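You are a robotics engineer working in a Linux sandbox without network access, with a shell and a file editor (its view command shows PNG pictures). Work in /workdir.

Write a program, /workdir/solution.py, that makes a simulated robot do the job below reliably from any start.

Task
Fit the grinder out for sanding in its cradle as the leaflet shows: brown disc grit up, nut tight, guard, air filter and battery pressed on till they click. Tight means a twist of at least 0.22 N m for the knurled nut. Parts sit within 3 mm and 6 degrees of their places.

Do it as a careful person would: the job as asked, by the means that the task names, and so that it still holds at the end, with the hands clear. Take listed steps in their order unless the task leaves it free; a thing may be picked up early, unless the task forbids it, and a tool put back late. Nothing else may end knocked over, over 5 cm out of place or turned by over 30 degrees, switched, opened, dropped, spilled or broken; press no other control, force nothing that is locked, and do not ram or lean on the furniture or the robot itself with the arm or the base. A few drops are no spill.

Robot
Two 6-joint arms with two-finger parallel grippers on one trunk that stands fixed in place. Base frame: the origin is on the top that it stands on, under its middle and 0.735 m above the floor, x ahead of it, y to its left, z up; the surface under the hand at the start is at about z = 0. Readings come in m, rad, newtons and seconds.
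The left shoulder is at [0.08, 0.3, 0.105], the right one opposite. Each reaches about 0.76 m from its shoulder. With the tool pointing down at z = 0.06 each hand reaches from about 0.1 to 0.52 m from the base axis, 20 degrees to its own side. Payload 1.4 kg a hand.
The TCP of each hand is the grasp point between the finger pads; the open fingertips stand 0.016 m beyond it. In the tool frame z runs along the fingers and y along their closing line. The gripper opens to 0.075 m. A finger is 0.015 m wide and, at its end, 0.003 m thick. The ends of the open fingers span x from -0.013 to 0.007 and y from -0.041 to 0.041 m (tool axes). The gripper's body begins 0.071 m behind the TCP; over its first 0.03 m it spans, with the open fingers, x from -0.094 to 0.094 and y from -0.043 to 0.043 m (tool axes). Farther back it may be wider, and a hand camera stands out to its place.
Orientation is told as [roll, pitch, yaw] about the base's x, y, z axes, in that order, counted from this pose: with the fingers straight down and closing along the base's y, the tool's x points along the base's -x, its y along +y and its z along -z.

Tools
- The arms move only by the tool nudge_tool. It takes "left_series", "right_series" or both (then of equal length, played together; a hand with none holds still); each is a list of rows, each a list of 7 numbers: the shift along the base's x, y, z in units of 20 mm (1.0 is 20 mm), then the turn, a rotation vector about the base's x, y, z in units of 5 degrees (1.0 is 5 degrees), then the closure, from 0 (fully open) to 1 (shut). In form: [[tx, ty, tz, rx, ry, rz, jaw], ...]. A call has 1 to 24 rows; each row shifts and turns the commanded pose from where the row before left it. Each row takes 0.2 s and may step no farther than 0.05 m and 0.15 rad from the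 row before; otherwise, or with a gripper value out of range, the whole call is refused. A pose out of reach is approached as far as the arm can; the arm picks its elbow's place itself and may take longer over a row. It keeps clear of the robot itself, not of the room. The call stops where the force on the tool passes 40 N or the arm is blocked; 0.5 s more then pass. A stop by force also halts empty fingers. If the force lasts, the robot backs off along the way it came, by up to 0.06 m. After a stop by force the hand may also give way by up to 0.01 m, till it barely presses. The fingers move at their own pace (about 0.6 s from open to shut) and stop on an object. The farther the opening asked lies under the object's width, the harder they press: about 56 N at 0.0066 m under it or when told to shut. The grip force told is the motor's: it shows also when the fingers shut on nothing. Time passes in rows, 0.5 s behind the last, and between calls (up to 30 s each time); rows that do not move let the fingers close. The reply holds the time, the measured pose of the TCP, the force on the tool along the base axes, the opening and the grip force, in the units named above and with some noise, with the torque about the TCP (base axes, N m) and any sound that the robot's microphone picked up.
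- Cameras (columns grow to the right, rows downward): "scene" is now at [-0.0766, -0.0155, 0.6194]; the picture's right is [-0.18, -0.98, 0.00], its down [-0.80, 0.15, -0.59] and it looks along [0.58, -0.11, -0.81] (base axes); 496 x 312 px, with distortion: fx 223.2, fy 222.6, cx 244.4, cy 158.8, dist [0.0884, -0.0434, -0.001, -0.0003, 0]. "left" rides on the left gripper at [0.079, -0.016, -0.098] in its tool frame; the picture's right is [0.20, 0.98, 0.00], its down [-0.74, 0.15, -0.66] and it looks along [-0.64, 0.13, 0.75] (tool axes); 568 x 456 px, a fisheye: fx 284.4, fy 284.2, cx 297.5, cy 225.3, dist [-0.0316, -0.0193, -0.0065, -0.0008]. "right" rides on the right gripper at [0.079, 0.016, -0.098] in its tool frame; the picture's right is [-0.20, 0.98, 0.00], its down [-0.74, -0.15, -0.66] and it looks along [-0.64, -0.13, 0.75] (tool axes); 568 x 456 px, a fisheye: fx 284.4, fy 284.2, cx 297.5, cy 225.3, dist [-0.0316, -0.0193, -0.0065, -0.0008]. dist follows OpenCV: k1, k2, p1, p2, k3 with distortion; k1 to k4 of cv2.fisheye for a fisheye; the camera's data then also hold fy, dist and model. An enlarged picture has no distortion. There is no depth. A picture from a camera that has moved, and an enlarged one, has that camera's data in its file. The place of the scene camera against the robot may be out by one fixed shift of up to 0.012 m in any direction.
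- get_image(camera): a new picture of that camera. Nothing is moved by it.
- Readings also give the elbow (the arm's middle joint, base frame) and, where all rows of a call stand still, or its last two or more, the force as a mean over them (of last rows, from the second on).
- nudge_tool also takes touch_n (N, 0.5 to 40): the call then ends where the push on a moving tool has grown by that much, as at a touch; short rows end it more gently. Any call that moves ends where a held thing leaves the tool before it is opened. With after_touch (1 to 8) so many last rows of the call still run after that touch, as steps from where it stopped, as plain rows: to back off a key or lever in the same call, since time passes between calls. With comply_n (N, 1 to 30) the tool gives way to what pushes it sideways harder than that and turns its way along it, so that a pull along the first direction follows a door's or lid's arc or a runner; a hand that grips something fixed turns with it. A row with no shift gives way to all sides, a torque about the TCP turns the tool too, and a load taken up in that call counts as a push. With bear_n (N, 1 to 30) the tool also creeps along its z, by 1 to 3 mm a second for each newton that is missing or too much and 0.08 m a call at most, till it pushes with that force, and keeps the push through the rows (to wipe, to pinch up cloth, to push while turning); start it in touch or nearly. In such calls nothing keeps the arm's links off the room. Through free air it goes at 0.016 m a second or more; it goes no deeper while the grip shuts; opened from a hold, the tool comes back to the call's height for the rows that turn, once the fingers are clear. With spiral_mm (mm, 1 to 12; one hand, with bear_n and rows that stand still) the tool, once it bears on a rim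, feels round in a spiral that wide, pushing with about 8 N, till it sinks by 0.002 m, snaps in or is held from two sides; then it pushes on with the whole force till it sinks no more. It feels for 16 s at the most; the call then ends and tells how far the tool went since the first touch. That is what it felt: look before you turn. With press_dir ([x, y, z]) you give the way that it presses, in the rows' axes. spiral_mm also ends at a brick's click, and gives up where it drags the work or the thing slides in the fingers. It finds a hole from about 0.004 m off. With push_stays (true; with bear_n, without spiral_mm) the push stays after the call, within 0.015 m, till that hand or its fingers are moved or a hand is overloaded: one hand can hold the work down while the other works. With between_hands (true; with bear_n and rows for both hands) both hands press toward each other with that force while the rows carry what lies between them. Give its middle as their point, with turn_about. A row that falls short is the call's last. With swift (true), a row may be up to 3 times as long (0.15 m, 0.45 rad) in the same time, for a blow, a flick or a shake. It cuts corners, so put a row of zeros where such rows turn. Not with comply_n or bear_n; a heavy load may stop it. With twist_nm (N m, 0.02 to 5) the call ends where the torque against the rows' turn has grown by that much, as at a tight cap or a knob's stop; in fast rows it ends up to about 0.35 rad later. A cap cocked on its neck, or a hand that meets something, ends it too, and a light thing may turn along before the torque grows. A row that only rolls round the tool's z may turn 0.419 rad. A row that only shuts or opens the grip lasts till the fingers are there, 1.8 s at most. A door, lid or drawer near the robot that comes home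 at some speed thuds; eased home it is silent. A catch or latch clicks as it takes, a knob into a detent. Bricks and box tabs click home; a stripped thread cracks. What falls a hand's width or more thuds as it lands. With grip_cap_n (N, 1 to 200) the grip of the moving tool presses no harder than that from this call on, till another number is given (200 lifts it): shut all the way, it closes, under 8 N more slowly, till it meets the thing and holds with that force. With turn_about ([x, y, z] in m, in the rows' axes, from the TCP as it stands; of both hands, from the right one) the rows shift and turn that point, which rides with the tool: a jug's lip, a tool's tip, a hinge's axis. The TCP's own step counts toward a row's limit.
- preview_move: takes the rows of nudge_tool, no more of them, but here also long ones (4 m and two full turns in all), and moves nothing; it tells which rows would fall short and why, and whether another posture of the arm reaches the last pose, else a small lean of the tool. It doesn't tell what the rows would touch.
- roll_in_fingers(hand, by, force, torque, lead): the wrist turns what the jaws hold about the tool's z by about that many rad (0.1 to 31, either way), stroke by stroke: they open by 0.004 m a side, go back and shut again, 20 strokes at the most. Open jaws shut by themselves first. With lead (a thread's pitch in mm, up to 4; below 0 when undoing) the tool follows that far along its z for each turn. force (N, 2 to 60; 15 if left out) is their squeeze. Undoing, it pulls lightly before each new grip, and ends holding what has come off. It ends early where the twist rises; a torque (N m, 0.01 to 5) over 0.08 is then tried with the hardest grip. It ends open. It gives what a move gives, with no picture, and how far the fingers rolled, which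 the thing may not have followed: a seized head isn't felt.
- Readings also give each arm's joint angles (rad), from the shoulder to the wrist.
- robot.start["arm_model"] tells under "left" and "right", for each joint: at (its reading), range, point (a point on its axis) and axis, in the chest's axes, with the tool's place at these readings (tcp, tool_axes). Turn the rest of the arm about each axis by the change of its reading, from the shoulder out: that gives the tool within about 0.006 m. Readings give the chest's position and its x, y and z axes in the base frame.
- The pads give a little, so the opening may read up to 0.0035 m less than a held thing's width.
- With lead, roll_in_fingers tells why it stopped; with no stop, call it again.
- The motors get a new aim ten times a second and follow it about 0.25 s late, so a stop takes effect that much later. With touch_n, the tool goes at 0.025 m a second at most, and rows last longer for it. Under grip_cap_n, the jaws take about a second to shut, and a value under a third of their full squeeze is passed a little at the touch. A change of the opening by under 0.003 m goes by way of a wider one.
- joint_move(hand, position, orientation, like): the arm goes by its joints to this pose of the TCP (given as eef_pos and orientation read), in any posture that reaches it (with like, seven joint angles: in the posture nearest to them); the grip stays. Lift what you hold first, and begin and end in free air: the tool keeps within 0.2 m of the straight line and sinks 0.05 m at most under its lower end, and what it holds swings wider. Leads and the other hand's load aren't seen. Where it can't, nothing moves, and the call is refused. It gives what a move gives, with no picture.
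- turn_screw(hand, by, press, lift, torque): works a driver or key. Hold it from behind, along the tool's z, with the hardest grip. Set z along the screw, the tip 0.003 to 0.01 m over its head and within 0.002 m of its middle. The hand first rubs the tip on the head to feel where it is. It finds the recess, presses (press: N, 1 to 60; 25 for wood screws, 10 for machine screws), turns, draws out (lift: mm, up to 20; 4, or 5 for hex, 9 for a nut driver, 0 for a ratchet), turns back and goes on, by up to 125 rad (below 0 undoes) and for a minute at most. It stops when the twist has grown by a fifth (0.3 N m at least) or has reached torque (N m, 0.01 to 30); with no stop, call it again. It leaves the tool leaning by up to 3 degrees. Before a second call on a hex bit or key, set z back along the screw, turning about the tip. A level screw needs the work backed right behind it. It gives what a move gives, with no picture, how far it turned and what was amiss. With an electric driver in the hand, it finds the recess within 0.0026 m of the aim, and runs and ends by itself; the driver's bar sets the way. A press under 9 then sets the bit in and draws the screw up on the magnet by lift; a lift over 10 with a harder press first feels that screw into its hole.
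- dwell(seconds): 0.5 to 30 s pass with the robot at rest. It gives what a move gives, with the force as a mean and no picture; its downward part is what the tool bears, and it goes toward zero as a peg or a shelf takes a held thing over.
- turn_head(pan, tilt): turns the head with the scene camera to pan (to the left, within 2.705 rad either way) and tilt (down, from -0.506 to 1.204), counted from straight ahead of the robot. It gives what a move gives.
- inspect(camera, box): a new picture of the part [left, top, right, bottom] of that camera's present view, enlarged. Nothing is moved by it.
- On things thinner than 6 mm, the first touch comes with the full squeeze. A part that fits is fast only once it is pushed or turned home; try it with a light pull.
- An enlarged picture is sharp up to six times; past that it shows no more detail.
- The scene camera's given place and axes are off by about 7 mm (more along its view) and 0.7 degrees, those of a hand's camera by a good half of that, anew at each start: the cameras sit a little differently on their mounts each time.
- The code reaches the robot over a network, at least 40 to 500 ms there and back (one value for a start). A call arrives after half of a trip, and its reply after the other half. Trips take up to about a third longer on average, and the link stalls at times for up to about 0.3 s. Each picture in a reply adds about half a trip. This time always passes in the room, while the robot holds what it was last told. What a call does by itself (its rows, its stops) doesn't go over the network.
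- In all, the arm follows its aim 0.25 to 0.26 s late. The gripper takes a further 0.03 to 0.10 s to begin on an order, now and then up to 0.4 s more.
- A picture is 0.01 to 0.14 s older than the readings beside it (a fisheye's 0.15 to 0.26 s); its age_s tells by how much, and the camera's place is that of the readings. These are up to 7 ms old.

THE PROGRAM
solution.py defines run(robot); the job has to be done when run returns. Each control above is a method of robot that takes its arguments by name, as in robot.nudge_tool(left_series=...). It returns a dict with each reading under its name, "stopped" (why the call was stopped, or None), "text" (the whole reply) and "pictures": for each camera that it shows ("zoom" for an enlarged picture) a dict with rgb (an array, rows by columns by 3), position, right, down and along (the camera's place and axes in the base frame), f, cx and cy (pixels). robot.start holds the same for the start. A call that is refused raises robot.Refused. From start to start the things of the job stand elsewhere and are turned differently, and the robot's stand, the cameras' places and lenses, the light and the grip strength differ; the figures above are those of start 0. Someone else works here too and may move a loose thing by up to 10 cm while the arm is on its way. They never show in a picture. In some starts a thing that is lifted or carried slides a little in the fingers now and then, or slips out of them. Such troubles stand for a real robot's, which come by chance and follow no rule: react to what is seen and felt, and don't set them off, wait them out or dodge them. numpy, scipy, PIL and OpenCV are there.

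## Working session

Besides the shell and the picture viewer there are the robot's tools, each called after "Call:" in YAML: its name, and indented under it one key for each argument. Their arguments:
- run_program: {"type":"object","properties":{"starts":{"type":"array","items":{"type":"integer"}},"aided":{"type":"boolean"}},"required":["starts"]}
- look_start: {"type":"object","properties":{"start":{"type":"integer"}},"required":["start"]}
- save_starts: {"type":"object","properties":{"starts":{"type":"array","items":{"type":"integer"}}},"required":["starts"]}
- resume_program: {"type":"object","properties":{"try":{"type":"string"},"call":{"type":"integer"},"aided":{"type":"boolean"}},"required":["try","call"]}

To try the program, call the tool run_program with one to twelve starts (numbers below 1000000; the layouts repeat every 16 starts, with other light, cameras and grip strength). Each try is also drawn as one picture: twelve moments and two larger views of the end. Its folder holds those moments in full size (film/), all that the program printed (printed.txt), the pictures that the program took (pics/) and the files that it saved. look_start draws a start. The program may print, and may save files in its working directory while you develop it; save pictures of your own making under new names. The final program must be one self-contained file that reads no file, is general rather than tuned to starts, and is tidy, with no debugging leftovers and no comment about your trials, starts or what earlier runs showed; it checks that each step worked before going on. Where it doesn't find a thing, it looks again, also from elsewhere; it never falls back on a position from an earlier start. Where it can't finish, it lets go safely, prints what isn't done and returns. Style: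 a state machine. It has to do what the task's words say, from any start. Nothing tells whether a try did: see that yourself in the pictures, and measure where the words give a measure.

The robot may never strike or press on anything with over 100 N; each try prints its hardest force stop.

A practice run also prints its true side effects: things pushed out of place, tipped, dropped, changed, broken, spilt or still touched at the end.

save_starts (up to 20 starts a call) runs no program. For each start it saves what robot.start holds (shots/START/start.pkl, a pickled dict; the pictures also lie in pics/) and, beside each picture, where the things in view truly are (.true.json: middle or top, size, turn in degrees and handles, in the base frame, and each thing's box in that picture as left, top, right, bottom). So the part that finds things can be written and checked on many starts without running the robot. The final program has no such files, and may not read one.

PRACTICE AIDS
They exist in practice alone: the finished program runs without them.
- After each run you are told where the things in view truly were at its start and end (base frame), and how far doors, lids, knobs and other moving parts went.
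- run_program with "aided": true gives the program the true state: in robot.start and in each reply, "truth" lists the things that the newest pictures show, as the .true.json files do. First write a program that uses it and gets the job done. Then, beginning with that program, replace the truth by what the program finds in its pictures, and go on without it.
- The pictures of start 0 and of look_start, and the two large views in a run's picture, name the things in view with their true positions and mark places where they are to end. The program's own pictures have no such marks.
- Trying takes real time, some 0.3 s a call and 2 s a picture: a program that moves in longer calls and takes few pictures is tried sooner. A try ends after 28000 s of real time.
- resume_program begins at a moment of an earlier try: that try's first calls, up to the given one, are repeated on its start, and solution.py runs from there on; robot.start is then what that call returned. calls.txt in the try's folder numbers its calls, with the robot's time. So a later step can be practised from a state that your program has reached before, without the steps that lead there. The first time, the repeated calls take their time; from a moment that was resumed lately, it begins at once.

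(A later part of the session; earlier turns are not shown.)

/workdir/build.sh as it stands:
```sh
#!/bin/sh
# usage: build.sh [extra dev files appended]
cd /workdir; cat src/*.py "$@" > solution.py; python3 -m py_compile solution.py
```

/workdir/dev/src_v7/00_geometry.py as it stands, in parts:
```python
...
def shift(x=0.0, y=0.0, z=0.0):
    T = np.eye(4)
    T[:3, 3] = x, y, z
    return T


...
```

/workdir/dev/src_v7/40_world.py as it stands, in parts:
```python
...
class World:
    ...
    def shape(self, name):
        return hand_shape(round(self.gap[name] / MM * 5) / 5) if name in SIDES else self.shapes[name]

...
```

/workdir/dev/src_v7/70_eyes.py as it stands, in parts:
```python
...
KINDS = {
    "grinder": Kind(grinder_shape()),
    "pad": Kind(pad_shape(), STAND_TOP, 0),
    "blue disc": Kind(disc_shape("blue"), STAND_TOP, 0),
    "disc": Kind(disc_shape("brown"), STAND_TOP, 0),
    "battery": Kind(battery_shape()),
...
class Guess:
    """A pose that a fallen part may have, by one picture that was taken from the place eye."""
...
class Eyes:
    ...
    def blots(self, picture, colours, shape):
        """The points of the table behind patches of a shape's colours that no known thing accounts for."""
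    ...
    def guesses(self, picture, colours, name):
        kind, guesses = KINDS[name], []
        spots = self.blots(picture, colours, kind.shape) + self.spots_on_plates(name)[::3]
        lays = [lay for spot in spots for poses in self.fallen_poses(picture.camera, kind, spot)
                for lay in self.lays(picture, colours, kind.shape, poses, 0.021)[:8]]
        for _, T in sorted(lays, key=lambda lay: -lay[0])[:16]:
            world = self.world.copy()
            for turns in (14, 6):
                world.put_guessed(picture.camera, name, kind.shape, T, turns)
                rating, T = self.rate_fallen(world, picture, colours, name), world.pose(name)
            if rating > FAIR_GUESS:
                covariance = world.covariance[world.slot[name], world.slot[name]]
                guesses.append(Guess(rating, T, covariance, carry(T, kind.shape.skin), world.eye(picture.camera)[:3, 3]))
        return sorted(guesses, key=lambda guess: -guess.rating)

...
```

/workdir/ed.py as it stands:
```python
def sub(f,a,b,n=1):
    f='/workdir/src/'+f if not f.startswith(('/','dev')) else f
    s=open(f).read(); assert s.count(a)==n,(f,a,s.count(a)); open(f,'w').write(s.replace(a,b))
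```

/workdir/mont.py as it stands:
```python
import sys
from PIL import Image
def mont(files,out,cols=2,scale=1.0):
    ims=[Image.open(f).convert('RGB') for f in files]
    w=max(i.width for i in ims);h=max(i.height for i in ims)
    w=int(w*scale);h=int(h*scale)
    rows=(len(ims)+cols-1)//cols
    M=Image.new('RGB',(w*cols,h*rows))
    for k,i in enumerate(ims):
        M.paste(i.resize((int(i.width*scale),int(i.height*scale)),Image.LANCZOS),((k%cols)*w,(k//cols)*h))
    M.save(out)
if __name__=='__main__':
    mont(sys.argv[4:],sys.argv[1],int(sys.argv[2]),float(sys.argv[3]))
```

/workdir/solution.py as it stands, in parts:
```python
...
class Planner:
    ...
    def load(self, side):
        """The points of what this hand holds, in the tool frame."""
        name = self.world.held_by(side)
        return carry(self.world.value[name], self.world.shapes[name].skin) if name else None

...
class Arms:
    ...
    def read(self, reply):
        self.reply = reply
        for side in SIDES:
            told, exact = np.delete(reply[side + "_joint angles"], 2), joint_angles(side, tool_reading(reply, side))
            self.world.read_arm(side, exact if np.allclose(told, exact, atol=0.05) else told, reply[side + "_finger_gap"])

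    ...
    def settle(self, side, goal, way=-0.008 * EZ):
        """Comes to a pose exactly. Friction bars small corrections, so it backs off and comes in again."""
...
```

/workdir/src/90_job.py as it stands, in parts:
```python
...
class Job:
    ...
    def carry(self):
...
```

```bash
cd /workdir && PYTHONPATH=. python3 - <<'EOF'
from ed import sub
sub('70_eyes.py','''        kind, guesses = KINDS[name], []
        spots = self.blots(''','''        """The poses in which a fallen part fits the picture, the best first; none reaches under the table."""
        kind, eye, guesses = KINDS[name], self.world.eye(picture.camera)[:3, 3], []
        spots = self.blots(''')
sub('70_eyes.py','''                covariance = world.covariance[world.slot[name], world.slot[name]]
                guesses.append(Guess(rating, T, covariance, carry(T, kind.shape.skin), world.eye(picture.camera)[:3, 3]))
''','''                covariance, ray = world.covariance[world.slot[name], world.slot[name]], eye - T[:3, 3]
                T = shift(*ray / ray[2] * max(0, -carry(T, kind.shape.skin)[:, 2].min())) @ T
                guesses.append(Guess(rating, T, covariance, carry(T, kind.shape.skin), eye))
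''')
EOF
python3 - <<EOF
L=[l.split() for l in open('/workdir/runs/055_start230/calls.txt')]
print(' '.join(f"{l[0]}:{float(l[1]):.0f}{l[3][0]}" for l in L[510:]))
EOF
cd runs/055_start230/pics; ls *.png | tail -52 | tr '\n' ' '; python3 /workdir/mont.py /tmp/a.png 6 0.55 $(ls *.png | tail -46 | head -30)
```

```text
511:1322i 512:1325n 513:1325i 514:1326i 515:1330n 516:1331i 517:1331i 518:1333n 519:1335n 520:1336n 521:1341n 522:1343n 523:1348n 524:1348i 525:1354n 526:1354g 527:1357n 528:1357i 529:1360n 530:1364n 531:1368n 532:1369n 533:1372n 534:1373i 535:1378n 536:1380n 537:1381i 538:1381i 539:1385n 540:1385i 541:1386i 542:1389n 543:1389i 544:1393n 545:1393i 546:1396n 547:1397i 548:1400n 549:1400i 550:1405n 551:1405i 552:1406i 553:1410n 554:1410i 555:1411i 556:1416n 557:1417i 558:1417i 559:1420n 560:1421i 561:1423n 562:1423i 563:1424i 564:1427n 565:1427i 566:1428i 567:1431n 568:1431i 569:1434n 570:1435i 571:1438n 572:1438i 573:1442n 574:1442i 575:1446n 576:1447i 577:1448i 578:1452n 579:1452i 580:1453i 581:1458n 582:1458i 583:1459i 584:1462n 585:1462i 586:1464n 587:1465i 588:1465i 589:1468n 590:1468i 591:1469i 592:1472n 593:1473i 594:1476n 595:1476i 596:1480n 597:1480i 598:1484n 599:1484i 600:1488n 601:1489i 602:1489i 603:1495n 604:1497n 605:1498i 606:1498i 607:1500n 608:1502n 609:1504n 610:1505n 611:1510n 612:1516n 613:1517n 614:1517i
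568_zoom.png 571_zoom.png 572_zoom.png 574_zoom.png 575_zoom.png 582_zoom.png 584_right.png 586_zoom.png 592_zoom.png 595_zoom.png 596_zoom.png 598_zoom.png 599_zoom.png 601_zoom.png 603_zoom.png 606_zoom.png 608_zoom.png 610_zoom.png 611_zoom.png 613_zoom.png 614_zoom.png 616_zoom.png 617_zoom.png 619_zoom.png 621_zoom.png 622_zoom.png 624_zoom.png 625_zoom.png 627_zoom.png 629_zoom.png 631_zoom.png 633_zoom.png 635_zoom.png 636_zoom.png 638_zoom.png 639_zoom.png 641_zoom.png 642_zoom.png 644_zoom.png 646_zoom.png 647_zoom.png 649_zoom.png 650_zoom.png 653_zoom.png 655_zoom.png 657_zoom.png 659_zoom.png 661_zoom.png 662_zoom.png 665_zoom.png 666_zoom.png 674_zoom.png 
```

View /tmp/a.png

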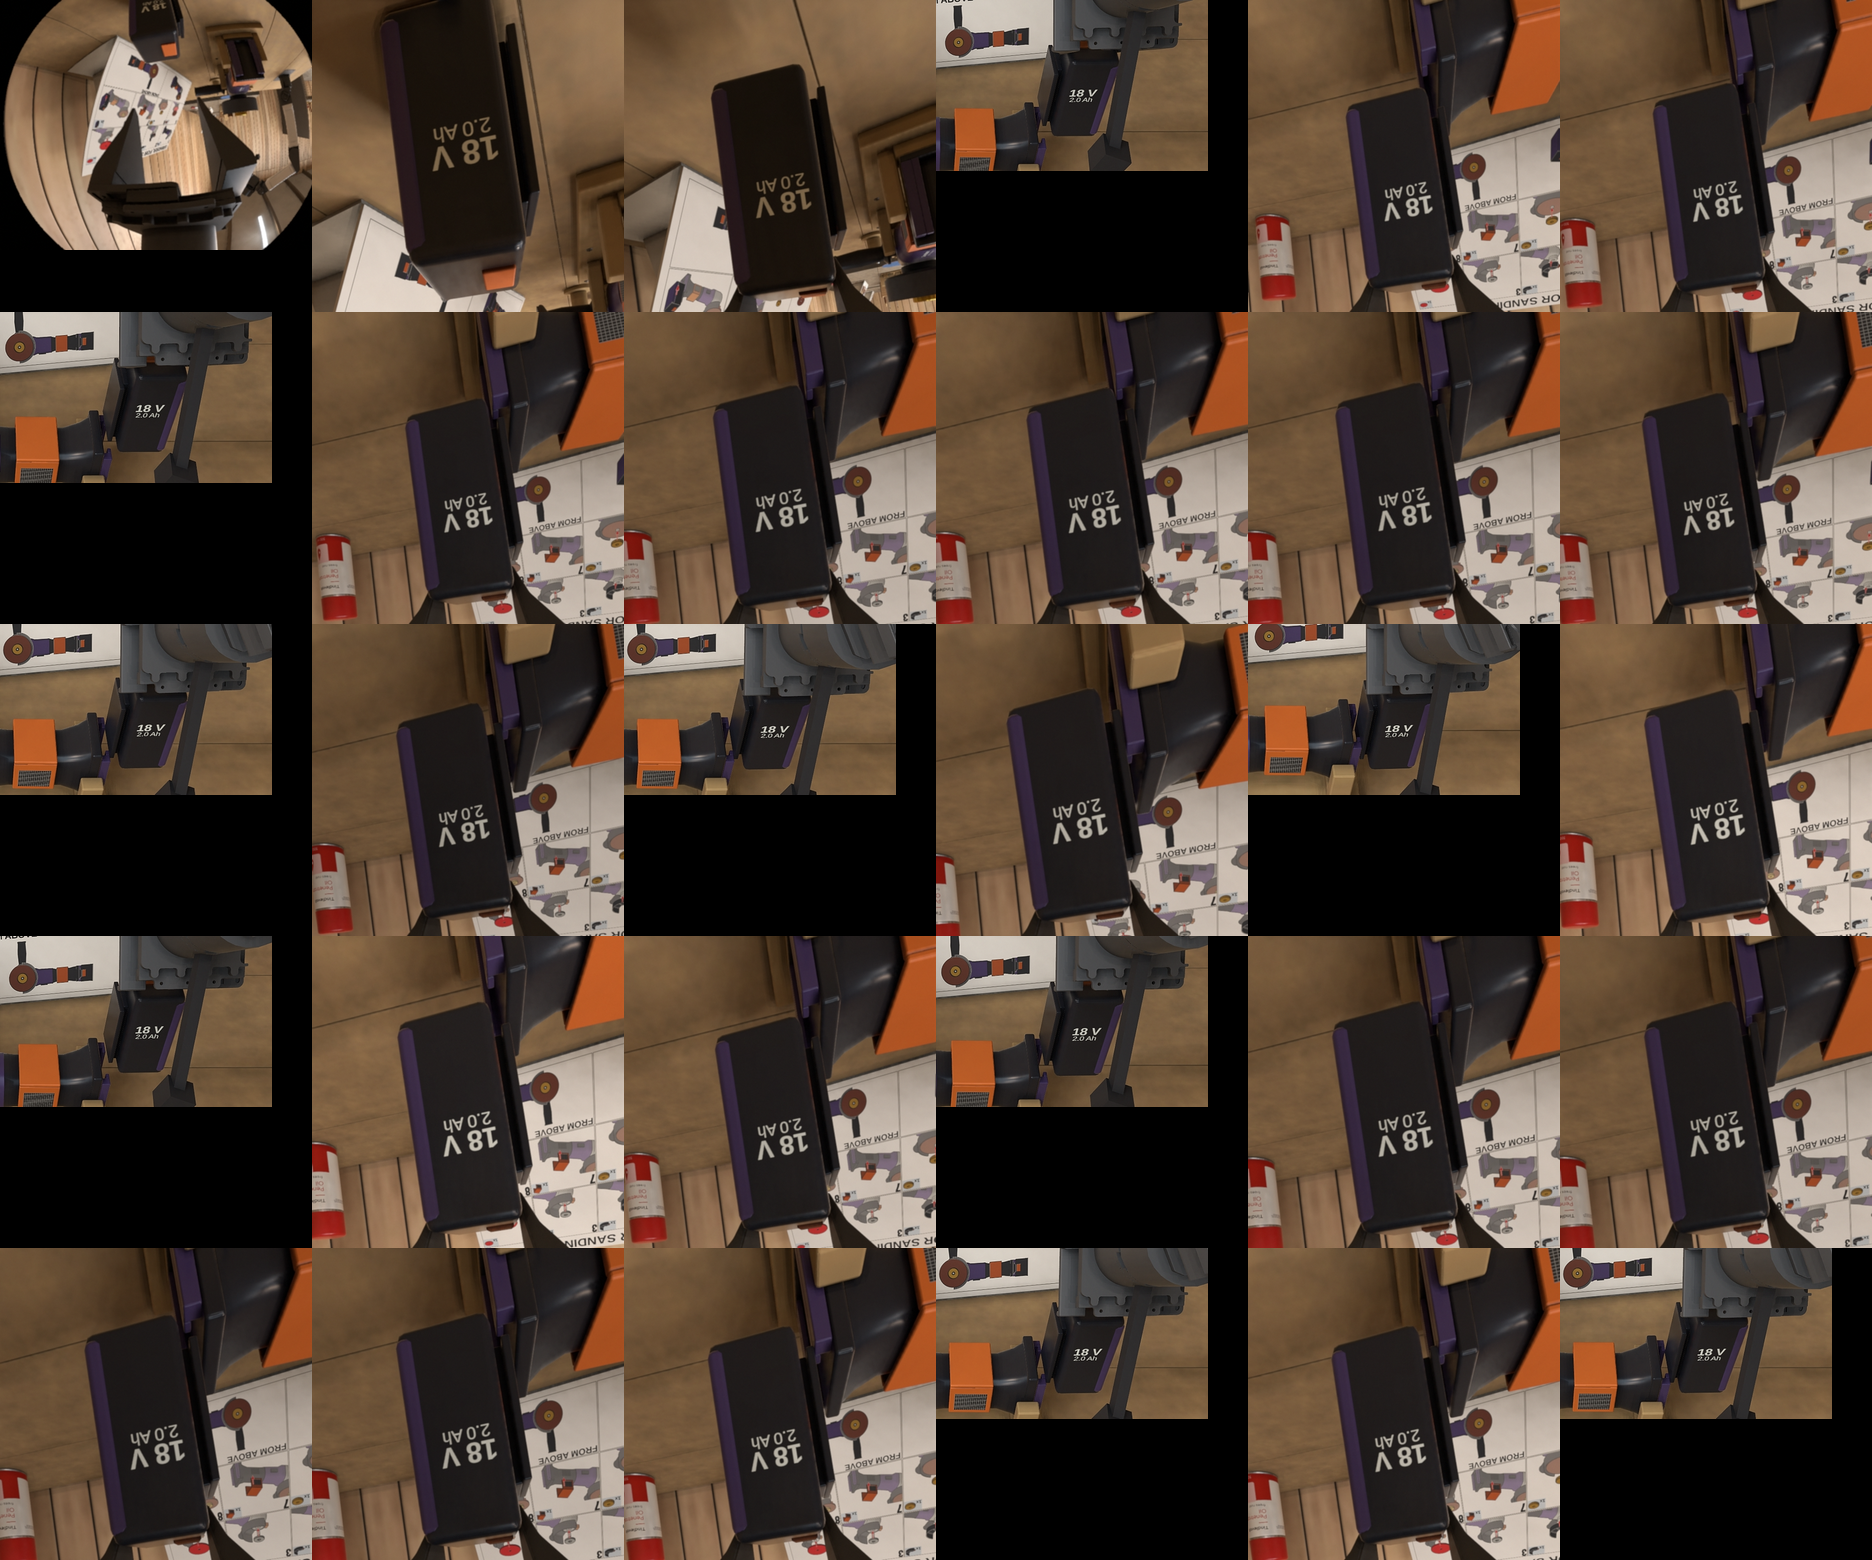

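```bash
cd /workdir && ./build.sh && cat > /tmp/t.py <<'EOF'
import pickle,glob,runpy,numpy as np
S=runpy.run_path('/workdir/solution.py')
start=pickle.load(open(sorted(glob.glob('/workdir/shots/*/start.pkl'))[0],'rb'))
class R:
    class Refused(Exception): pass
    n=0
    def __getattr__(s,k):
        def f(**a):
            R.n+=1; raise R.Refused(k+' refused')
        return f
R.start=start
S['run'](R()); print(R.n)
J=S['Job'](R())
try: J.arms.settle('right',S['shift'](0.9,0,0.1)@S['FINGERS_DOWN'])
except S['Setback'] as e: print('ok',e)
EOF
python3 /tmp/t.py | uniq -c; rm -rf dev/src_v8 && cp -r src dev/src_v8 && cp solution.py dev/solution_v8.py
```

```text
      1 Setback: turn_head refused.
     12 Setback: a move was refused (nudge_tool refused).
      1 Not done: guard, steel flange, backing pad, brown disc, knurled nut, air filter, battery.
      1 14
      1 ok a pose is out of reach
```

```bash
cd /workdir && ./build.sh && cmp solution.py dev/solution_v8.py && wc -l solution.py && python3 -c "import ast;ast.parse(open('solution.py').read());print('ok')"
```

```text
2819 solution.py
ok
```

Call:
run_program:
  starts: [232,233,234,235,236,237,238,239,240,241,242,243]

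```text
start 232: the program ran to its end; ended at 843 s after 385 calls; force stops 0; side effects: none; picture: runs/057_start232/film.png
truly, at the start (base frame, m): steel flange middle [0.245, 0.145, 0.004], turned -68.0 degrees; red backing pad middle [0.28, 0.24, 0.069], turned -90.0 degrees; brown sanding disc middle [0.42, 0.24, 0.061], turned -90.0 degrees; black guard middle [0.256, -0.237, 0.027], turned -147.0 degrees; knurled nut middle [0.486, 0.088, 0.007], turned 169.0 degrees; orange air filter middle [0.385, -0.252, 0.022], turned 146.0 degrees; battery pack middle [0.515, -0.236, 0.05], turned 176.0 degrees; blue sanding disc middle [0.36, 0.37, 0.061], turned -90.0 degrees; cordless grinder middle [0.411, -0.006, 0.096], turned -90.0 degrees; torch middle [0.67, 0.44, 0.022], turned -102.0 degrees; lid middle [0.67, -0.47, 0.153], turned -80.0 degrees; penetrating oil can middle [0.67, -0.47, 0.081], turned -80.0 degrees; leaflet middle [0.661, -0.019, 0.133], turned -89.0 degrees
truly, at the end (base frame, m): red backing pad middle [0.36, 0.091, 0.143], turned -93.0 degrees; brown sanding disc middle [0.36, 0.092, 0.153], turned -136.0 degrees; black guard middle [0.361, 0.08, 0.132], turned -91.0 degrees; knurled nut middle [0.361, 0.091, 0.16], turned 151.0 degrees; orange air filter middle [0.359, -0.061, 0.08], turned -90.0 degrees; battery pack middle [0.359, -0.15, 0.078], turned -91.0 degrees; blue sanding disc middle [0.36, 0.37, 0.061], turned -90.0 degrees; lid middle [0.67, -0.47, 0.153], turned -80.0 degrees; penetrating oil can middle [0.67, -0.47, 0.081], turned -80.0 degrees
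Setback: the battery is no longer where it was.
The grinder is fitted out for sanding.

start 233: the program ran to its end; ended at 1058 s after 437 calls; force stops 0; side effects: none; picture: runs/057_start233/film.png
truly, at the start (base frame, m): steel flange middle [0.44, 0.08, 0.004], turned 91.0 degrees; red backing pad middle [0.28, 0.24, 0.069], turned -90.0 degrees; brown sanding disc middle [0.42, 0.24, 0.061], turned -90.0 degrees; black guard middle [0.198, -0.321, 0.027], turned -17.0 degrees; knurled nut middle [0.433, -0.199, 0.007], turned -1.0 degrees; orange air filter middle [0.325, -0.329, 0.022], turned 101.0 degrees; battery pack middle [0.259, -0.05, 0.05], turned 61.0 degrees; blue sanding disc middle [0.36, 0.37, 0.061], turned -90.0 degrees; cordless grinder middle [0.411, -0.006, 0.096], turned -90.0 degrees; torch middle [0.67, 0.44, 0.022], turned -102.0 degrees; lid middle [0.67, -0.47, 0.153], turned -80.0 degrees; penetrating oil can middle [0.67, -0.47, 0.081], turned -80.0 degrees; leaflet middle [0.646, -0.03, 0.133], turned -93.0 degrees
truly, at the end (base frame, m): red backing pad middle [0.358, 0.091, 0.143], turned -91.0 degrees; brown sanding disc middle [0.358, 0.091, 0.153], turned -135.0 degrees; black guard middle [0.359, 0.079, 0.132], turned -90.0 degrees; knurled nut middle [0.359, 0.091, 0.16], turned -6.0 degrees; orange air filter middle [0.359, -0.061, 0.08], turned -90.0 degrees; battery pack middle [0.359, -0.151, 0.078], turned -90.0 degrees; blue sanding disc middle [0.36, 0.37, 0.061], turned -90.0 degrees; lid middle [0.67, -0.47, 0.153], turned -80.0 degrees; penetrating oil can middle [0.67, -0.47, 0.081], turned -80.0 degrees
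The grinder is fitted out for sanding.

start 234: the program ran to its end; ended at 1109 s after 455 calls; force stops 0; side effects: none; picture: runs/057_start234/film.png
truly, at the start (base frame, m): steel flange middle [0.16, 0.165, 0.004], turned -163.0 degrees; red backing pad middle [0.28, 0.34, 0.069], turned -90.0 degrees; brown sanding disc middle [0.42, 0.34, 0.061], turned -90.0 degrees; black guard middle [0.084, -0.142, 0.027], turned -138.0 degrees; knurled nut middle [0.453, 0.198, 0.007], turned 120.0 degrees; orange air filter middle [0.262, -0.087, 0.022], turned -127.0 degrees; battery pack middle [0.43, -0.123, 0.05], turned 140.0 degrees; blue sanding disc middle [0.36, 0.47, 0.061], turned -90.0 degrees; cordless grinder middle [0.411, 0.094, 0.096], turned -90.0 degrees; lid middle [0.67, -0.37, 0.153], turned -80.0 degrees; penetrating oil can middle [0.67, -0.37, 0.081], turned -80.0 degrees; torch middle [0.67, 0.54, 0.022], turned -102.0 degrees; leaflet middle [0.643, 0.0, 0.133], turned -89.0 degrees
truly, at the end (base frame, m): steel flange middle [0.358, 0.191, 0.13], turned 58.0 degrees; red backing pad middle [0.358, 0.191, 0.143], turned -88.0 degrees; brown sanding disc middle [0.358, 0.191, 0.153], turned -119.0 degrees; black guard middle [0.359, 0.179, 0.132], turned -90.0 degrees; knurled nut middle [0.359, 0.191, 0.16], turned 158.0 degrees; orange air filter middle [0.359, 0.039, 0.08], turned -90.0 degrees; battery pack middle [0.359, -0.051, 0.078], turned -90.0 degrees; blue sanding disc middle [0.36, 0.47, 0.061], turned -90.0 degrees; lid middle [0.67, -0.37, 0.153], turned -80.0 degrees
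Setback: the guard is no longer where it was.
Setback: the steel flange is not in the hand.
Setback: the knurled nut has less room than it seemed.
The grinder is fitted out for sanding.

start 235: the program ran to its end; ended at 928 s after 389 calls; force stops 0; side effects: none; picture: runs/057_start235/film.png
truly, at the start (base frame, m): steel flange middle [0.296, -0.198, 0.004], turned 159.0 degrees; red backing pad middle [0.28, 0.29, 0.069], turned -90.0 degrees; brown sanding disc middle [0.42, 0.29, 0.061], turned -90.0 degrees; black guard middle [0.213, -0.313, 0.027], turned 72.0 degrees; knurled nut middle [0.21, 0.049, 0.007], turned -42.0 degrees; orange air filter middle [0.217, -0.164, 0.022], turned -76.0 degrees; battery pack middle [0.476, -0.143, 0.05], turned -49.0 degrees; blue sanding disc middle [0.36, 0.42, 0.061], turned -90.0 degrees; cordless grinder middle [0.411, 0.044, 0.096], turned -90.0 degrees; lid middle [0.67, -0.42, 0.153], turned -80.0 degrees; penetrating oil can middle [0.67, -0.42, 0.081], turned -80.0 degrees; torch middle [0.67, 0.49, 0.022], turned -102.0 degrees; leaflet middle [0.635, 0.014, 0.133], turned -92.0 degrees
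truly, at the end (base frame, m): brown sanding disc middle [0.358, 0.141, 0.153], turned -135.0 degrees; black guard middle [0.359, 0.13, 0.132], turned -90.0 degrees; knurled nut middle [0.359, 0.141, 0.16], turned 31.0 degrees; orange air filter middle [0.359, -0.011, 0.08], turned -90.0 degrees; battery pack middle [0.359, -0.1, 0.078], turned -90.0 degrees; blue sanding disc middle [0.36, 0.42, 0.061], turned -90.0 degrees; lid middle [0.67, -0.42, 0.153], turned -80.0 degrees; penetrating oil can middle [0.67, -0.42, 0.081], turned -80.0 degrees
The grinder is fitted out for sanding.

start 236: the program ran to its end; ended at 814 s after 391 calls; force stops 0; side effects: none; picture: runs/057_start236/film.png
truly, at the start (base frame, m): steel flange middle [0.097, 0.07, 0.004], turned -26.0 degrees; red backing pad middle [0.28, 0.24, 0.069], turned -90.0 degrees; brown sanding disc middle [0.42, 0.24, 0.061], turned -90.0 degrees; black guard middle [0.28, -0.272, 0.027], turned 137.0 degrees; knurled nut middle [0.272, -0.019, 0.007], turned 124.0 degrees; orange air filter middle [0.417, -0.274, 0.022], turned -17.0 degrees; battery pack middle [0.503, -0.194, 0.05], turned -141.0 degrees; blue sanding disc middle [0.36, 0.37, 0.061], turned -90.0 degrees; cordless grinder middle [0.411, -0.006, 0.096], turned -90.0 degrees; torch middle [0.67, 0.44, 0.022], turned -102.0 degrees; lid middle [0.67, -0.47, 0.153], turned -80.0 degrees; penetrating oil can middle [0.67, -0.47, 0.081], turned -80.0 degrees; leaflet middle [0.658, -0.048, 0.133], turned -89.0 degrees
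truly, at the end (base frame, m): brown sanding disc middle [0.358, 0.092, 0.153], turned -133.0 degrees; black guard middle [0.359, 0.08, 0.132], turned -90.0 degrees; knurled nut middle [0.359, 0.091, 0.16], turned 28.0 degrees; orange air filter middle [0.359, -0.061, 0.08], turned 90.0 degrees; battery pack middle [0.359, -0.15, 0.078], turned -91.0 degrees; blue sanding disc middle [0.36, 0.37, 0.061], turned -90.0 degrees; lid middle [0.67, -0.47, 0.153], turned -80.0 degrees
Setback: the guard is no longer where it was.
Setback: the steel flange has less room than it seemed.
The grinder is fitted out for sanding.

start 237: the program ran to its end; ended at 947 s after 445 calls; force stops 0; side effects: none; picture: runs/057_start237/film.png
truly, at the start (base frame, m): steel flange middle [0.173, 0.08, 0.004], turned -133.0 degrees; red backing pad middle [0.28, 0.24, 0.069], turned -90.0 degrees; brown sanding disc middle [0.42, 0.24, 0.061], turned -90.0 degrees; black guard middle [0.134, -0.172, 0.027], turned -97.0 degrees; knurled nut middle [0.356, -0.3, 0.007], turned 121.0 degrees; orange air filter middle [0.457, -0.182, 0.022], turned 104.0 degrees; battery pack middle [0.234, -0.042, 0.05], turned 46.0 degrees; blue sanding disc middle [0.36, 0.37, 0.061], turned -90.0 degrees; cordless grinder middle [0.411, -0.006, 0.096], turned -90.0 degrees; torch middle [0.67, 0.44, 0.022], turned -102.0 degrees; lid middle [0.67, -0.47, 0.153], turned -80.0 degrees; penetrating oil can middle [0.67, -0.47, 0.081], turned -80.0 degrees; leaflet middle [0.646, 0.069, 0.133], turned -85.0 degrees
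truly, at the end (base frame, m): red backing pad middle [0.361, 0.091, 0.143], turned -93.0 degrees; brown sanding disc middle [0.361, 0.091, 0.153], turned -138.0 degrees; black guard middle [0.362, 0.08, 0.132], turned -91.0 degrees; knurled nut middle [0.362, 0.091, 0.16], turned 145.0 degrees; orange air filter middle [0.36, -0.061, 0.08], turned 89.0 degrees; battery pack middle [0.359, -0.15, 0.078], turned -90.0 degrees; blue sanding disc middle [0.36, 0.37, 0.061], turned -90.0 degrees; lid middle [0.67, -0.47, 0.153], turned -80.0 degrees
Setback: the air filter did not click.
The grinder is fitted out for sanding.

start 238: the program ran to its end; ended at 1092 s after 452 calls; force stops 0; side effects: none; picture: runs/057_start238/film.png
truly, at the start (base frame, m): steel flange middle [0.327, 0.106, 0.004], turned 154.0 degrees; red backing pad middle [0.28, 0.04, 0.069], turned -90.0 degrees; brown sanding disc middle [0.42, 0.04, 0.061], turned -90.0 degrees; black guard middle [0.12, -0.499, 0.027], turned -108.0 degrees; knurled nut middle [0.308, -0.49, 0.007], turned -45.0 degrees; orange air filter middle [0.172, -0.166, 0.022], turned -70.0 degrees; battery pack middle [0.491, -0.495, 0.05], turned 96.0 degrees; blue sanding disc middle [0.36, 0.17, 0.061], turned -90.0 degrees; torch middle [0.67, 0.24, 0.022], turned -102.0 degrees
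truly, at the end (base frame, m): steel flange middle [0.359, -0.117, 0.13], turned 133.0 degrees; red backing pad middle [0.358, -0.116, 0.143], turned -89.0 degrees; brown sanding disc middle [0.358, -0.116, 0.153], turned -58.0 degrees; black guard middle [0.359, -0.128, 0.132], turned -90.0 degrees; knurled nut middle [0.359, -0.116, 0.16], turned -30.0 degrees; orange air filter middle [0.359, -0.268, 0.08], turned -90.0 degrees; battery pack middle [0.359, -0.358, 0.078], turned -90.0 degrees; cordless grinder middle [0.41, -0.212, 0.096], turned -90.0 degrees; blue sanding disc middle [0.36, 0.17, 0.061], turned -90.0 degrees; lid middle [0.67, -0.67, 0.153], turned -80.0 degrees
Setback: the steel flange has less room than it seemed.
Setback: the battery is no longer where it was.
The grinder is fitted out for sanding.

start 239: the program ran to its end; ended at 935 s after 377 calls; force stops 0; side effects: none; picture: runs/057_start239/film.png
truly, at the start (base frame, m): steel flange middle [0.202, -0.085, 0.004], turned -5.0 degrees; red backing pad middle [0.28, 0.04, 0.069], turned -90.0 degrees; brown sanding disc middle [0.42, 0.04, 0.061], turned -90.0 degrees; black guard middle [0.154, -0.553, 0.027], turned -124.0 degrees; knurled nut middle [0.315, -0.44, 0.007], turned 158.0 degrees; orange air filter middle [0.173, -0.379, 0.022], turned 148.0 degrees; battery pack middle [0.434, -0.576, 0.05], turned -59.0 degrees; blue sanding disc middle [0.36, 0.17, 0.061], turned -90.0 degrees; torch middle [0.67, 0.24, 0.022], turned -102.0 degrees
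truly, at the end (base frame, m): steel flange middle [0.359, -0.11, 0.13], turned 40.0 degrees; red backing pad middle [0.359, -0.11, 0.143], turned -57.0 degrees; brown sanding disc middle [0.359, -0.11, 0.153], turned -26.0 degrees; black guard middle [0.359, -0.121, 0.132], turned -89.0 degrees; knurled nut middle [0.359, -0.11, 0.16], turned 160.0 degrees; orange air filter middle [0.36, -0.262, 0.08], turned 90.0 degrees; battery pack middle [0.361, -0.352, 0.078], turned -88.0 degrees; cordless grinder middle [0.41, -0.206, 0.096], turned -90.0 degrees; blue sanding disc middle [0.36, 0.17, 0.061], turned -90.0 degrees; lid middle [0.67, -0.67, 0.153], turned -80.0 degrees
Setback: the battery has less room than it seemed.
The grinder is fitted out for sanding.

start 240: the program ran to its end; ended at 905 s after 388 calls; force stops 0; side effects: none; picture: runs/057_start240/film.png
truly, at the start (base frame, m): steel flange middle [0.204, 0.011, 0.004], turned 80.0 degrees; red backing pad middle [0.28, 0.14, 0.069], turned -90.0 degrees; brown sanding disc middle [0.42, 0.14, 0.061], turned -90.0 degrees; black guard middle [0.282, -0.467, 0.027], turned 73.0 degrees; knurled nut middle [0.416, 0.071, 0.007], turned -121.0 degrees; orange air filter middle [0.123, -0.175, 0.022], turned 45.0 degrees; battery pack middle [0.272, -0.17, 0.05], turned -176.0 degrees; blue sanding disc middle [0.36, 0.27, 0.061], turned -90.0 degrees; cordless grinder middle [0.411, -0.106, 0.096], turned -90.0 degrees; torch middle [0.67, 0.34, 0.022], turned -102.0 degrees; leaflet middle [0.66, -0.058, 0.133], turned -89.0 degrees; lid middle [0.67, -0.57, 0.153], turned -80.0 degrees; penetrating oil can middle [0.67, -0.57, 0.081], turned -80.0 degrees
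truly, at the end (base frame, m): steel flange middle [0.359, -0.01, 0.13], turned 108.0 degrees; red backing pad middle [0.359, -0.01, 0.143], turned -62.0 degrees; brown sanding disc middle [0.358, -0.01, 0.153], turned -119.0 degrees; black guard middle [0.359, -0.021, 0.132], turned -90.0 degrees; knurled nut middle [0.359, -0.01, 0.16], turned -82.0 degrees; orange air filter middle [0.359, -0.162, 0.08], turned -90.0 degrees; battery pack middle [0.359, -0.251, 0.078], turned -89.0 degrees; blue sanding disc middle [0.36, 0.27, 0.061], turned -90.0 degrees; lid middle [0.67, -0.57, 0.153], turned -80.0 degrees
Setback: the air filter is no longer where it was.
The grinder is fitted out for sanding.

start 241: the program ran to its end; ended at 933 s after 435 calls; force stops 0; side effects: none; picture: runs/057_start241/film.png
truly, at the start (base frame, m): steel flange middle [0.276, 0.173, 0.004], turned 78.0 degrees; red backing pad middle [0.28, 0.24, 0.069], turned -90.0 degrees; brown sanding disc middle [0.42, 0.24, 0.061], turned -90.0 degrees; black guard middle [0.193, -0.317, 0.027], turned -173.0 degrees; knurled nut middle [0.316, -0.274, 0.007], turned 83.0 degrees; orange air filter middle [0.197, -0.071, 0.022], turned 14.0 degrees; battery pack middle [0.512, -0.333, 0.05], turned 126.0 degrees; blue sanding disc middle [0.36, 0.37, 0.061], turned -90.0 degrees; cordless grinder middle [0.411, -0.006, 0.096], turned -90.0 degrees; torch middle [0.67, 0.44, 0.022], turned -102.0 degrees; leaflet middle [0.631, 0.068, 0.133], turned -94.0 degrees; lid middle [0.67, -0.47, 0.153], turned -80.0 degrees; penetrating oil can middle [0.67, -0.47, 0.081], turned -80.0 degrees
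truly, at the end (base frame, m): red backing pad middle [0.361, 0.092, 0.143], turned -93.0 degrees; brown sanding disc middle [0.36, 0.092, 0.153], turned -132.0 degrees; black guard middle [0.361, 0.08, 0.132], turned -90.0 degrees; knurled nut middle [0.361, 0.091, 0.16], turned 82.0 degrees; orange air filter middle [0.36, -0.061, 0.08], turned 90.0 degrees; battery pack middle [0.359, -0.15, 0.078], turned -90.0 degrees; blue sanding disc middle [0.36, 0.37, 0.061], turned -90.0 degrees; lid middle [0.67, -0.47, 0.153], turned -80.0 degrees
Setback: the steel flange has less room than it seemed.
Setback: the knurled nut is no longer where it was.
Setback: the knurled nut is not in the hand.
Setback: the nut lies the other way up.
The grinder is fitted out for sanding.

start 242: the program ran to its end; ended at 921 s after 408 calls; force stops 0; side effects: none; picture: runs/057_start242/film.png
truly, at the start (base frame, m): steel flange middle [0.266, -0.083, 0.004], turned -161.0 degrees; red backing pad middle [0.28, 0.24, 0.069], turned -90.0 degrees; brown sanding disc middle [0.42, 0.24, 0.061], turned -90.0 degrees; black guard middle [0.259, -0.251, 0.027], turned -76.0 degrees; knurled nut middle [0.465, 0.019, 0.007], turned 35.0 degrees; orange air filter middle [0.257, 0.081, 0.022], turned 110.0 degrees; battery pack middle [0.512, -0.233, 0.05], turned 68.0 degrees; blue sanding disc middle [0.36, 0.37, 0.061], turned -90.0 degrees; cordless grinder middle [0.411, -0.006, 0.096], turned -90.0 degrees; torch middle [0.67, 0.44, 0.022], turned -102.0 degrees; lid middle [0.67, -0.47, 0.153], turned -80.0 degrees; penetrating oil can middle [0.67, -0.47, 0.081], turned -80.0 degrees; leaflet middle [0.636, 0.059, 0.133], turned -85.0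 degrees
truly, at the end (base frame, m): red backing pad middle [0.358, 0.091, 0.143], turned -92.0 degrees; brown sanding disc middle [0.359, 0.092, 0.153], turned -134.0 degrees; black guard middle [0.359, 0.08, 0.132], turned -90.0 degrees; knurled nut middle [0.359, 0.091, 0.16], turned -42.0 degrees; orange air filter middle [0.359, -0.061, 0.08], turned 90.0 degrees; battery pack middle [0.359, -0.15, 0.078], turned -89.0 degrees; blue sanding disc middle [0.36, 0.37, 0.061], turned -90.0 degrees; lid middle [0.67, -0.47, 0.153], turned -80.0 degrees
The grinder is fitted out for sanding.

start 243: the program ran to its end; ended at 1031 s after 412 calls; force stops 0; side effects: none; picture: runs/057_start243/film.png
truly, at the start (base frame, m): steel flange middle [0.451, 0.125, 0.004], turned -169.0 degrees; red backing pad middle [0.28, 0.24, 0.069], turned -90.0 degrees; brown sanding disc middle [0.42, 0.24, 0.061], turned -90.0 degrees; black guard middle [0.168, -0.156, 0.027], turned 80.0 degrees; knurled nut middle [0.463, 0.047, 0.007], turned 98.0 degrees; orange air filter middle [0.128, 0.039, 0.022], turned 142.0 degrees; battery pack middle [0.427, -0.332, 0.05], turned -32.0 degrees; blue sanding disc middle [0.36, 0.37, 0.061], turned -90.0 degrees; cordless grinder middle [0.411, -0.006, 0.096], turned -90.0 degrees; torch middle [0.67, 0.44, 0.022], turned -102.0 degrees; lid middle [0.67, -0.47, 0.153], turned -80.0 degrees; leaflet middle [0.666, 0.095, 0.133], turned -91.0 degrees; penetrating oil can middle [0.67, -0.47, 0.081], turned -80.0 degrees
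truly, at the end (base frame, m): steel flange middle [0.358, 0.091, 0.13], turned -114.0 degrees; red backing pad middle [0.358, 0.092, 0.143], turned -92.0 degrees; brown sanding disc middle [0.358, 0.092, 0.153], turned -126.0 degrees; black guard middle [0.359, 0.08, 0.132], turned -90.0 degrees; knurled nut middle [0.359, 0.091, 0.16], turned 5.0 degrees; orange air filter middle [0.359, -0.061, 0.08], turned 90.0 degrees; battery pack middle [0.359, -0.15, 0.078], turned -89.0 degrees; blue sanding disc middle [0.36, 0.37, 0.061], turned -90.0 degrees; lid middle [0.67, -0.47, 0.153], turned -80.0 degrees; penetrating oil can middle [0.67, -0.47, 0.081], turned -80.0 degrees
Setback: the steel flange has less room than it seemed.
The grinder is fitted out for sanding.
```

View /workdir/runs/057_start241/film.png

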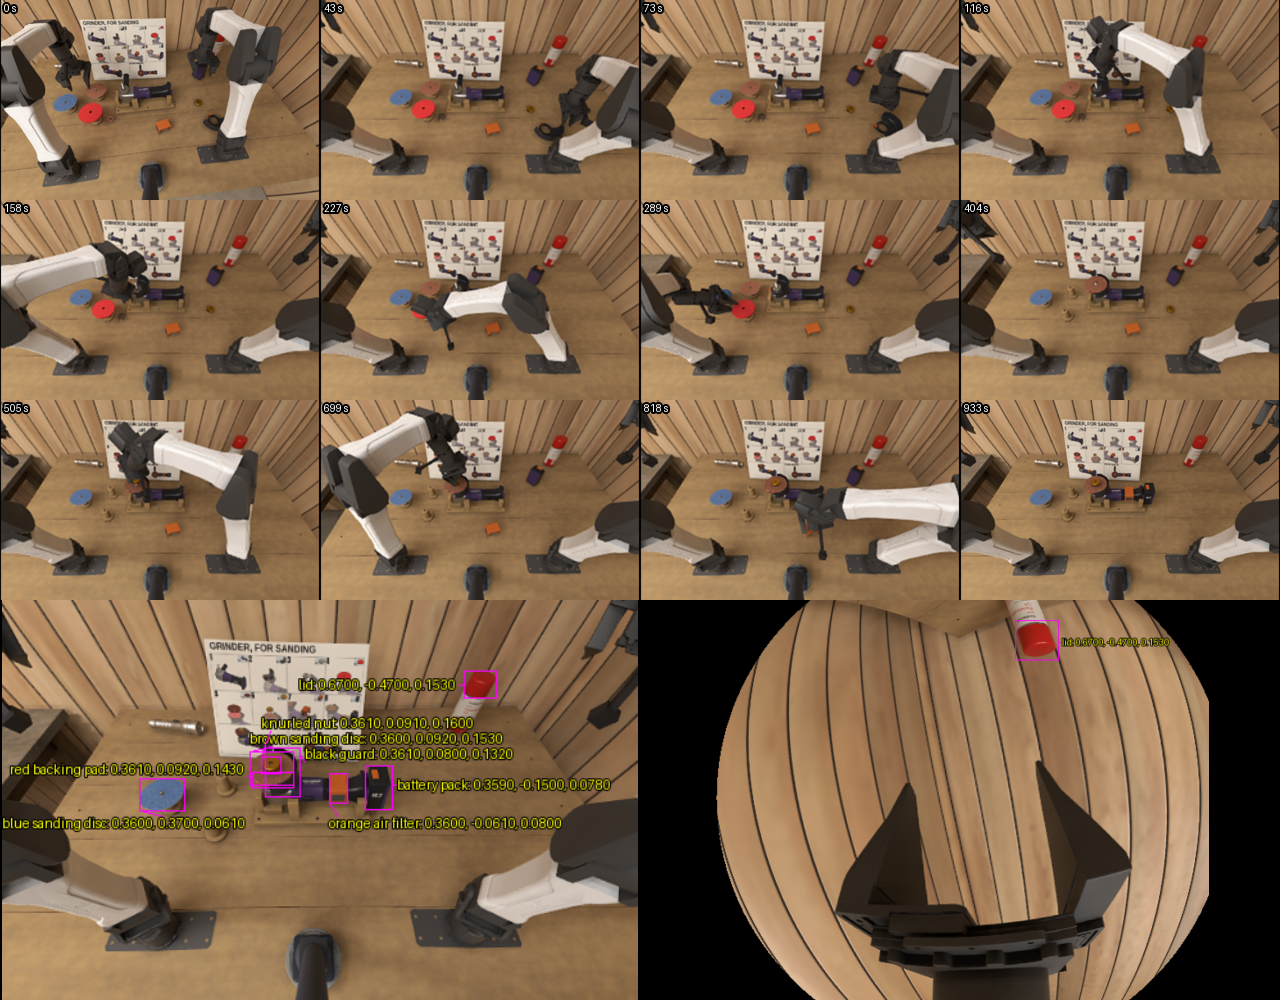

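```bash
cd /workdir && ls runs/057_start241 runs/057_start241/film && cat runs/057_start241/printed.txt && grep -n "other way up" -B30 -A25 solution.py | sed -n 1,140p
```

```text
runs/057_start241:
calls.txt
film
film.png
pics
printed.txt
solution.py

runs/057_start241/film:
00_0s.png
01_43s.png
02_73s.png
03_116s.png
04_158s.png
05_227s.png
06_289s.png
07_404s.png
08_505s.png
09_699s.png
10_818s.png
11_933s.png
Setback: the steel flange has less room than it seemed.
Setback: the knurled nut is no longer where it was.
Setback: the knurled nut is not in the hand.
Setback: the nut lies the other way up.
The grinder is fitted out for sanding.
2299-                blots += eyes.blots(picture, colours, KINDS[name].shape)[:2] * (picture.camera == "scene")
2300-            while guesses and not self.look_from_near(guesses[0].points, former=guesses[0].eye):
2301-                guesses = [guess for guess in guesses if norm(guess.middle - guesses[0].middle) > 0.03]
2302-            if not (guesses or self.look_from_near(TABLE[eyes.unseen] + 0.005 * EZ)
2303-                    or (blots and self.look_from_near(blots.pop(0) + AROUND))):
2304-                break
2305-            aimed_at = guesses[0].middle if guesses else aimed_at
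2306-            picture = eyes.whole(self.side)
2307-            self.look_about(picture)
2308-        return False
2309-
2310-    def check_stands(self):
2311-        """A falling part may knock a disc off its stand, and that may come to lie on top of it."""
2312-        self.park()
2313-        for name in filter(self.eyes.has_left_stand, KINDS):
2314-            self.eyes.lose(name)
2315-            self.seek_fallen(name)
2316-
2317-    def share_shown(self, take):
2318-        """How much of the part the hand's camera will show on the way in."""
2319-        joints = near_as_can(take.side, take.tool(self.world.pose(self.name), LEAST_HOVER))
2320-        return self.eyes.as_if(take.side, joints).share_in_view(take.side, self.eyes.points_of(self.name), (self.name, take.side))
2321-
2322-    def look_at_rest(self, picture, needed):
2323-        if self.holder in SIDES:
2324-            if not self.is_seen_in_hand(picture):
2325-                raise Setback(f"the {self.part.title} is not in the other hand")
2326-            return
2327-        if self.name == "nut" and self.handled and self.flip_nut(picture):
2328-            self.world.rest_if_flat("nut")
2329:            raise Setback("the nut lies the other way up")
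2330-        upright = adjoint(pose(0 * EZ, self.world.pose(self.name)[:3, :3].T))
2331-        fit = self.world.track(picture, self.name, [upright @ upset @ upright.T for upset in AT_REST], needed)
2332-        if fit.count and fit.quality < needed:
2333-            self.eyes.refute(self.name)
2334-            raise Setback(f"the {self.part.title} is no longer where it was")
2335-        least = max(0.6 * self.take.ease - 0.02 - 0.1 * self.setbacks, 0.001)
2336-        if self.chooser.take_ease(self.name, self.world.pose(self.name), [self.take]) < least:
2337-            raise Setback(f"the {self.part.title} has less room than it seemed")
2338-
2339-    # The part in the hand
2340-
2341-    def is_gripped(self):
2342-        width = self.take.grip.width
2343-        return self.side not in self.arms.emptied and self.world.gap[self.side] > max(width - 0.006, 0.6 * width - 0.001)
2344-
2345-    def is_seen_in_hand(self, picture, upsets=IN_FINGERS):
2346-        """Where the part is hidden, the fingers' opening has to vouch for it. Far from where it was, it has to fit surely."""
2347-        world, name, before = self.world, self.name, self.world.copy()
2348-        rates = adjoint(inverse(world.value[name]))
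2349-        fit = world.track(picture, name, [rates @ upset @ rates.T for upset in upsets])
2350-        if KINDS[name].level and fit.quality < SURE_FIT and norm((world.value[name] - before.value[name])[:3, 3]) > 0.02:
2351-            world.become(before)
2352-            return False
2353-        return fit.quality >= FAIR_FIT or (not fit.count and not KINDS[name].level)
2354-
```

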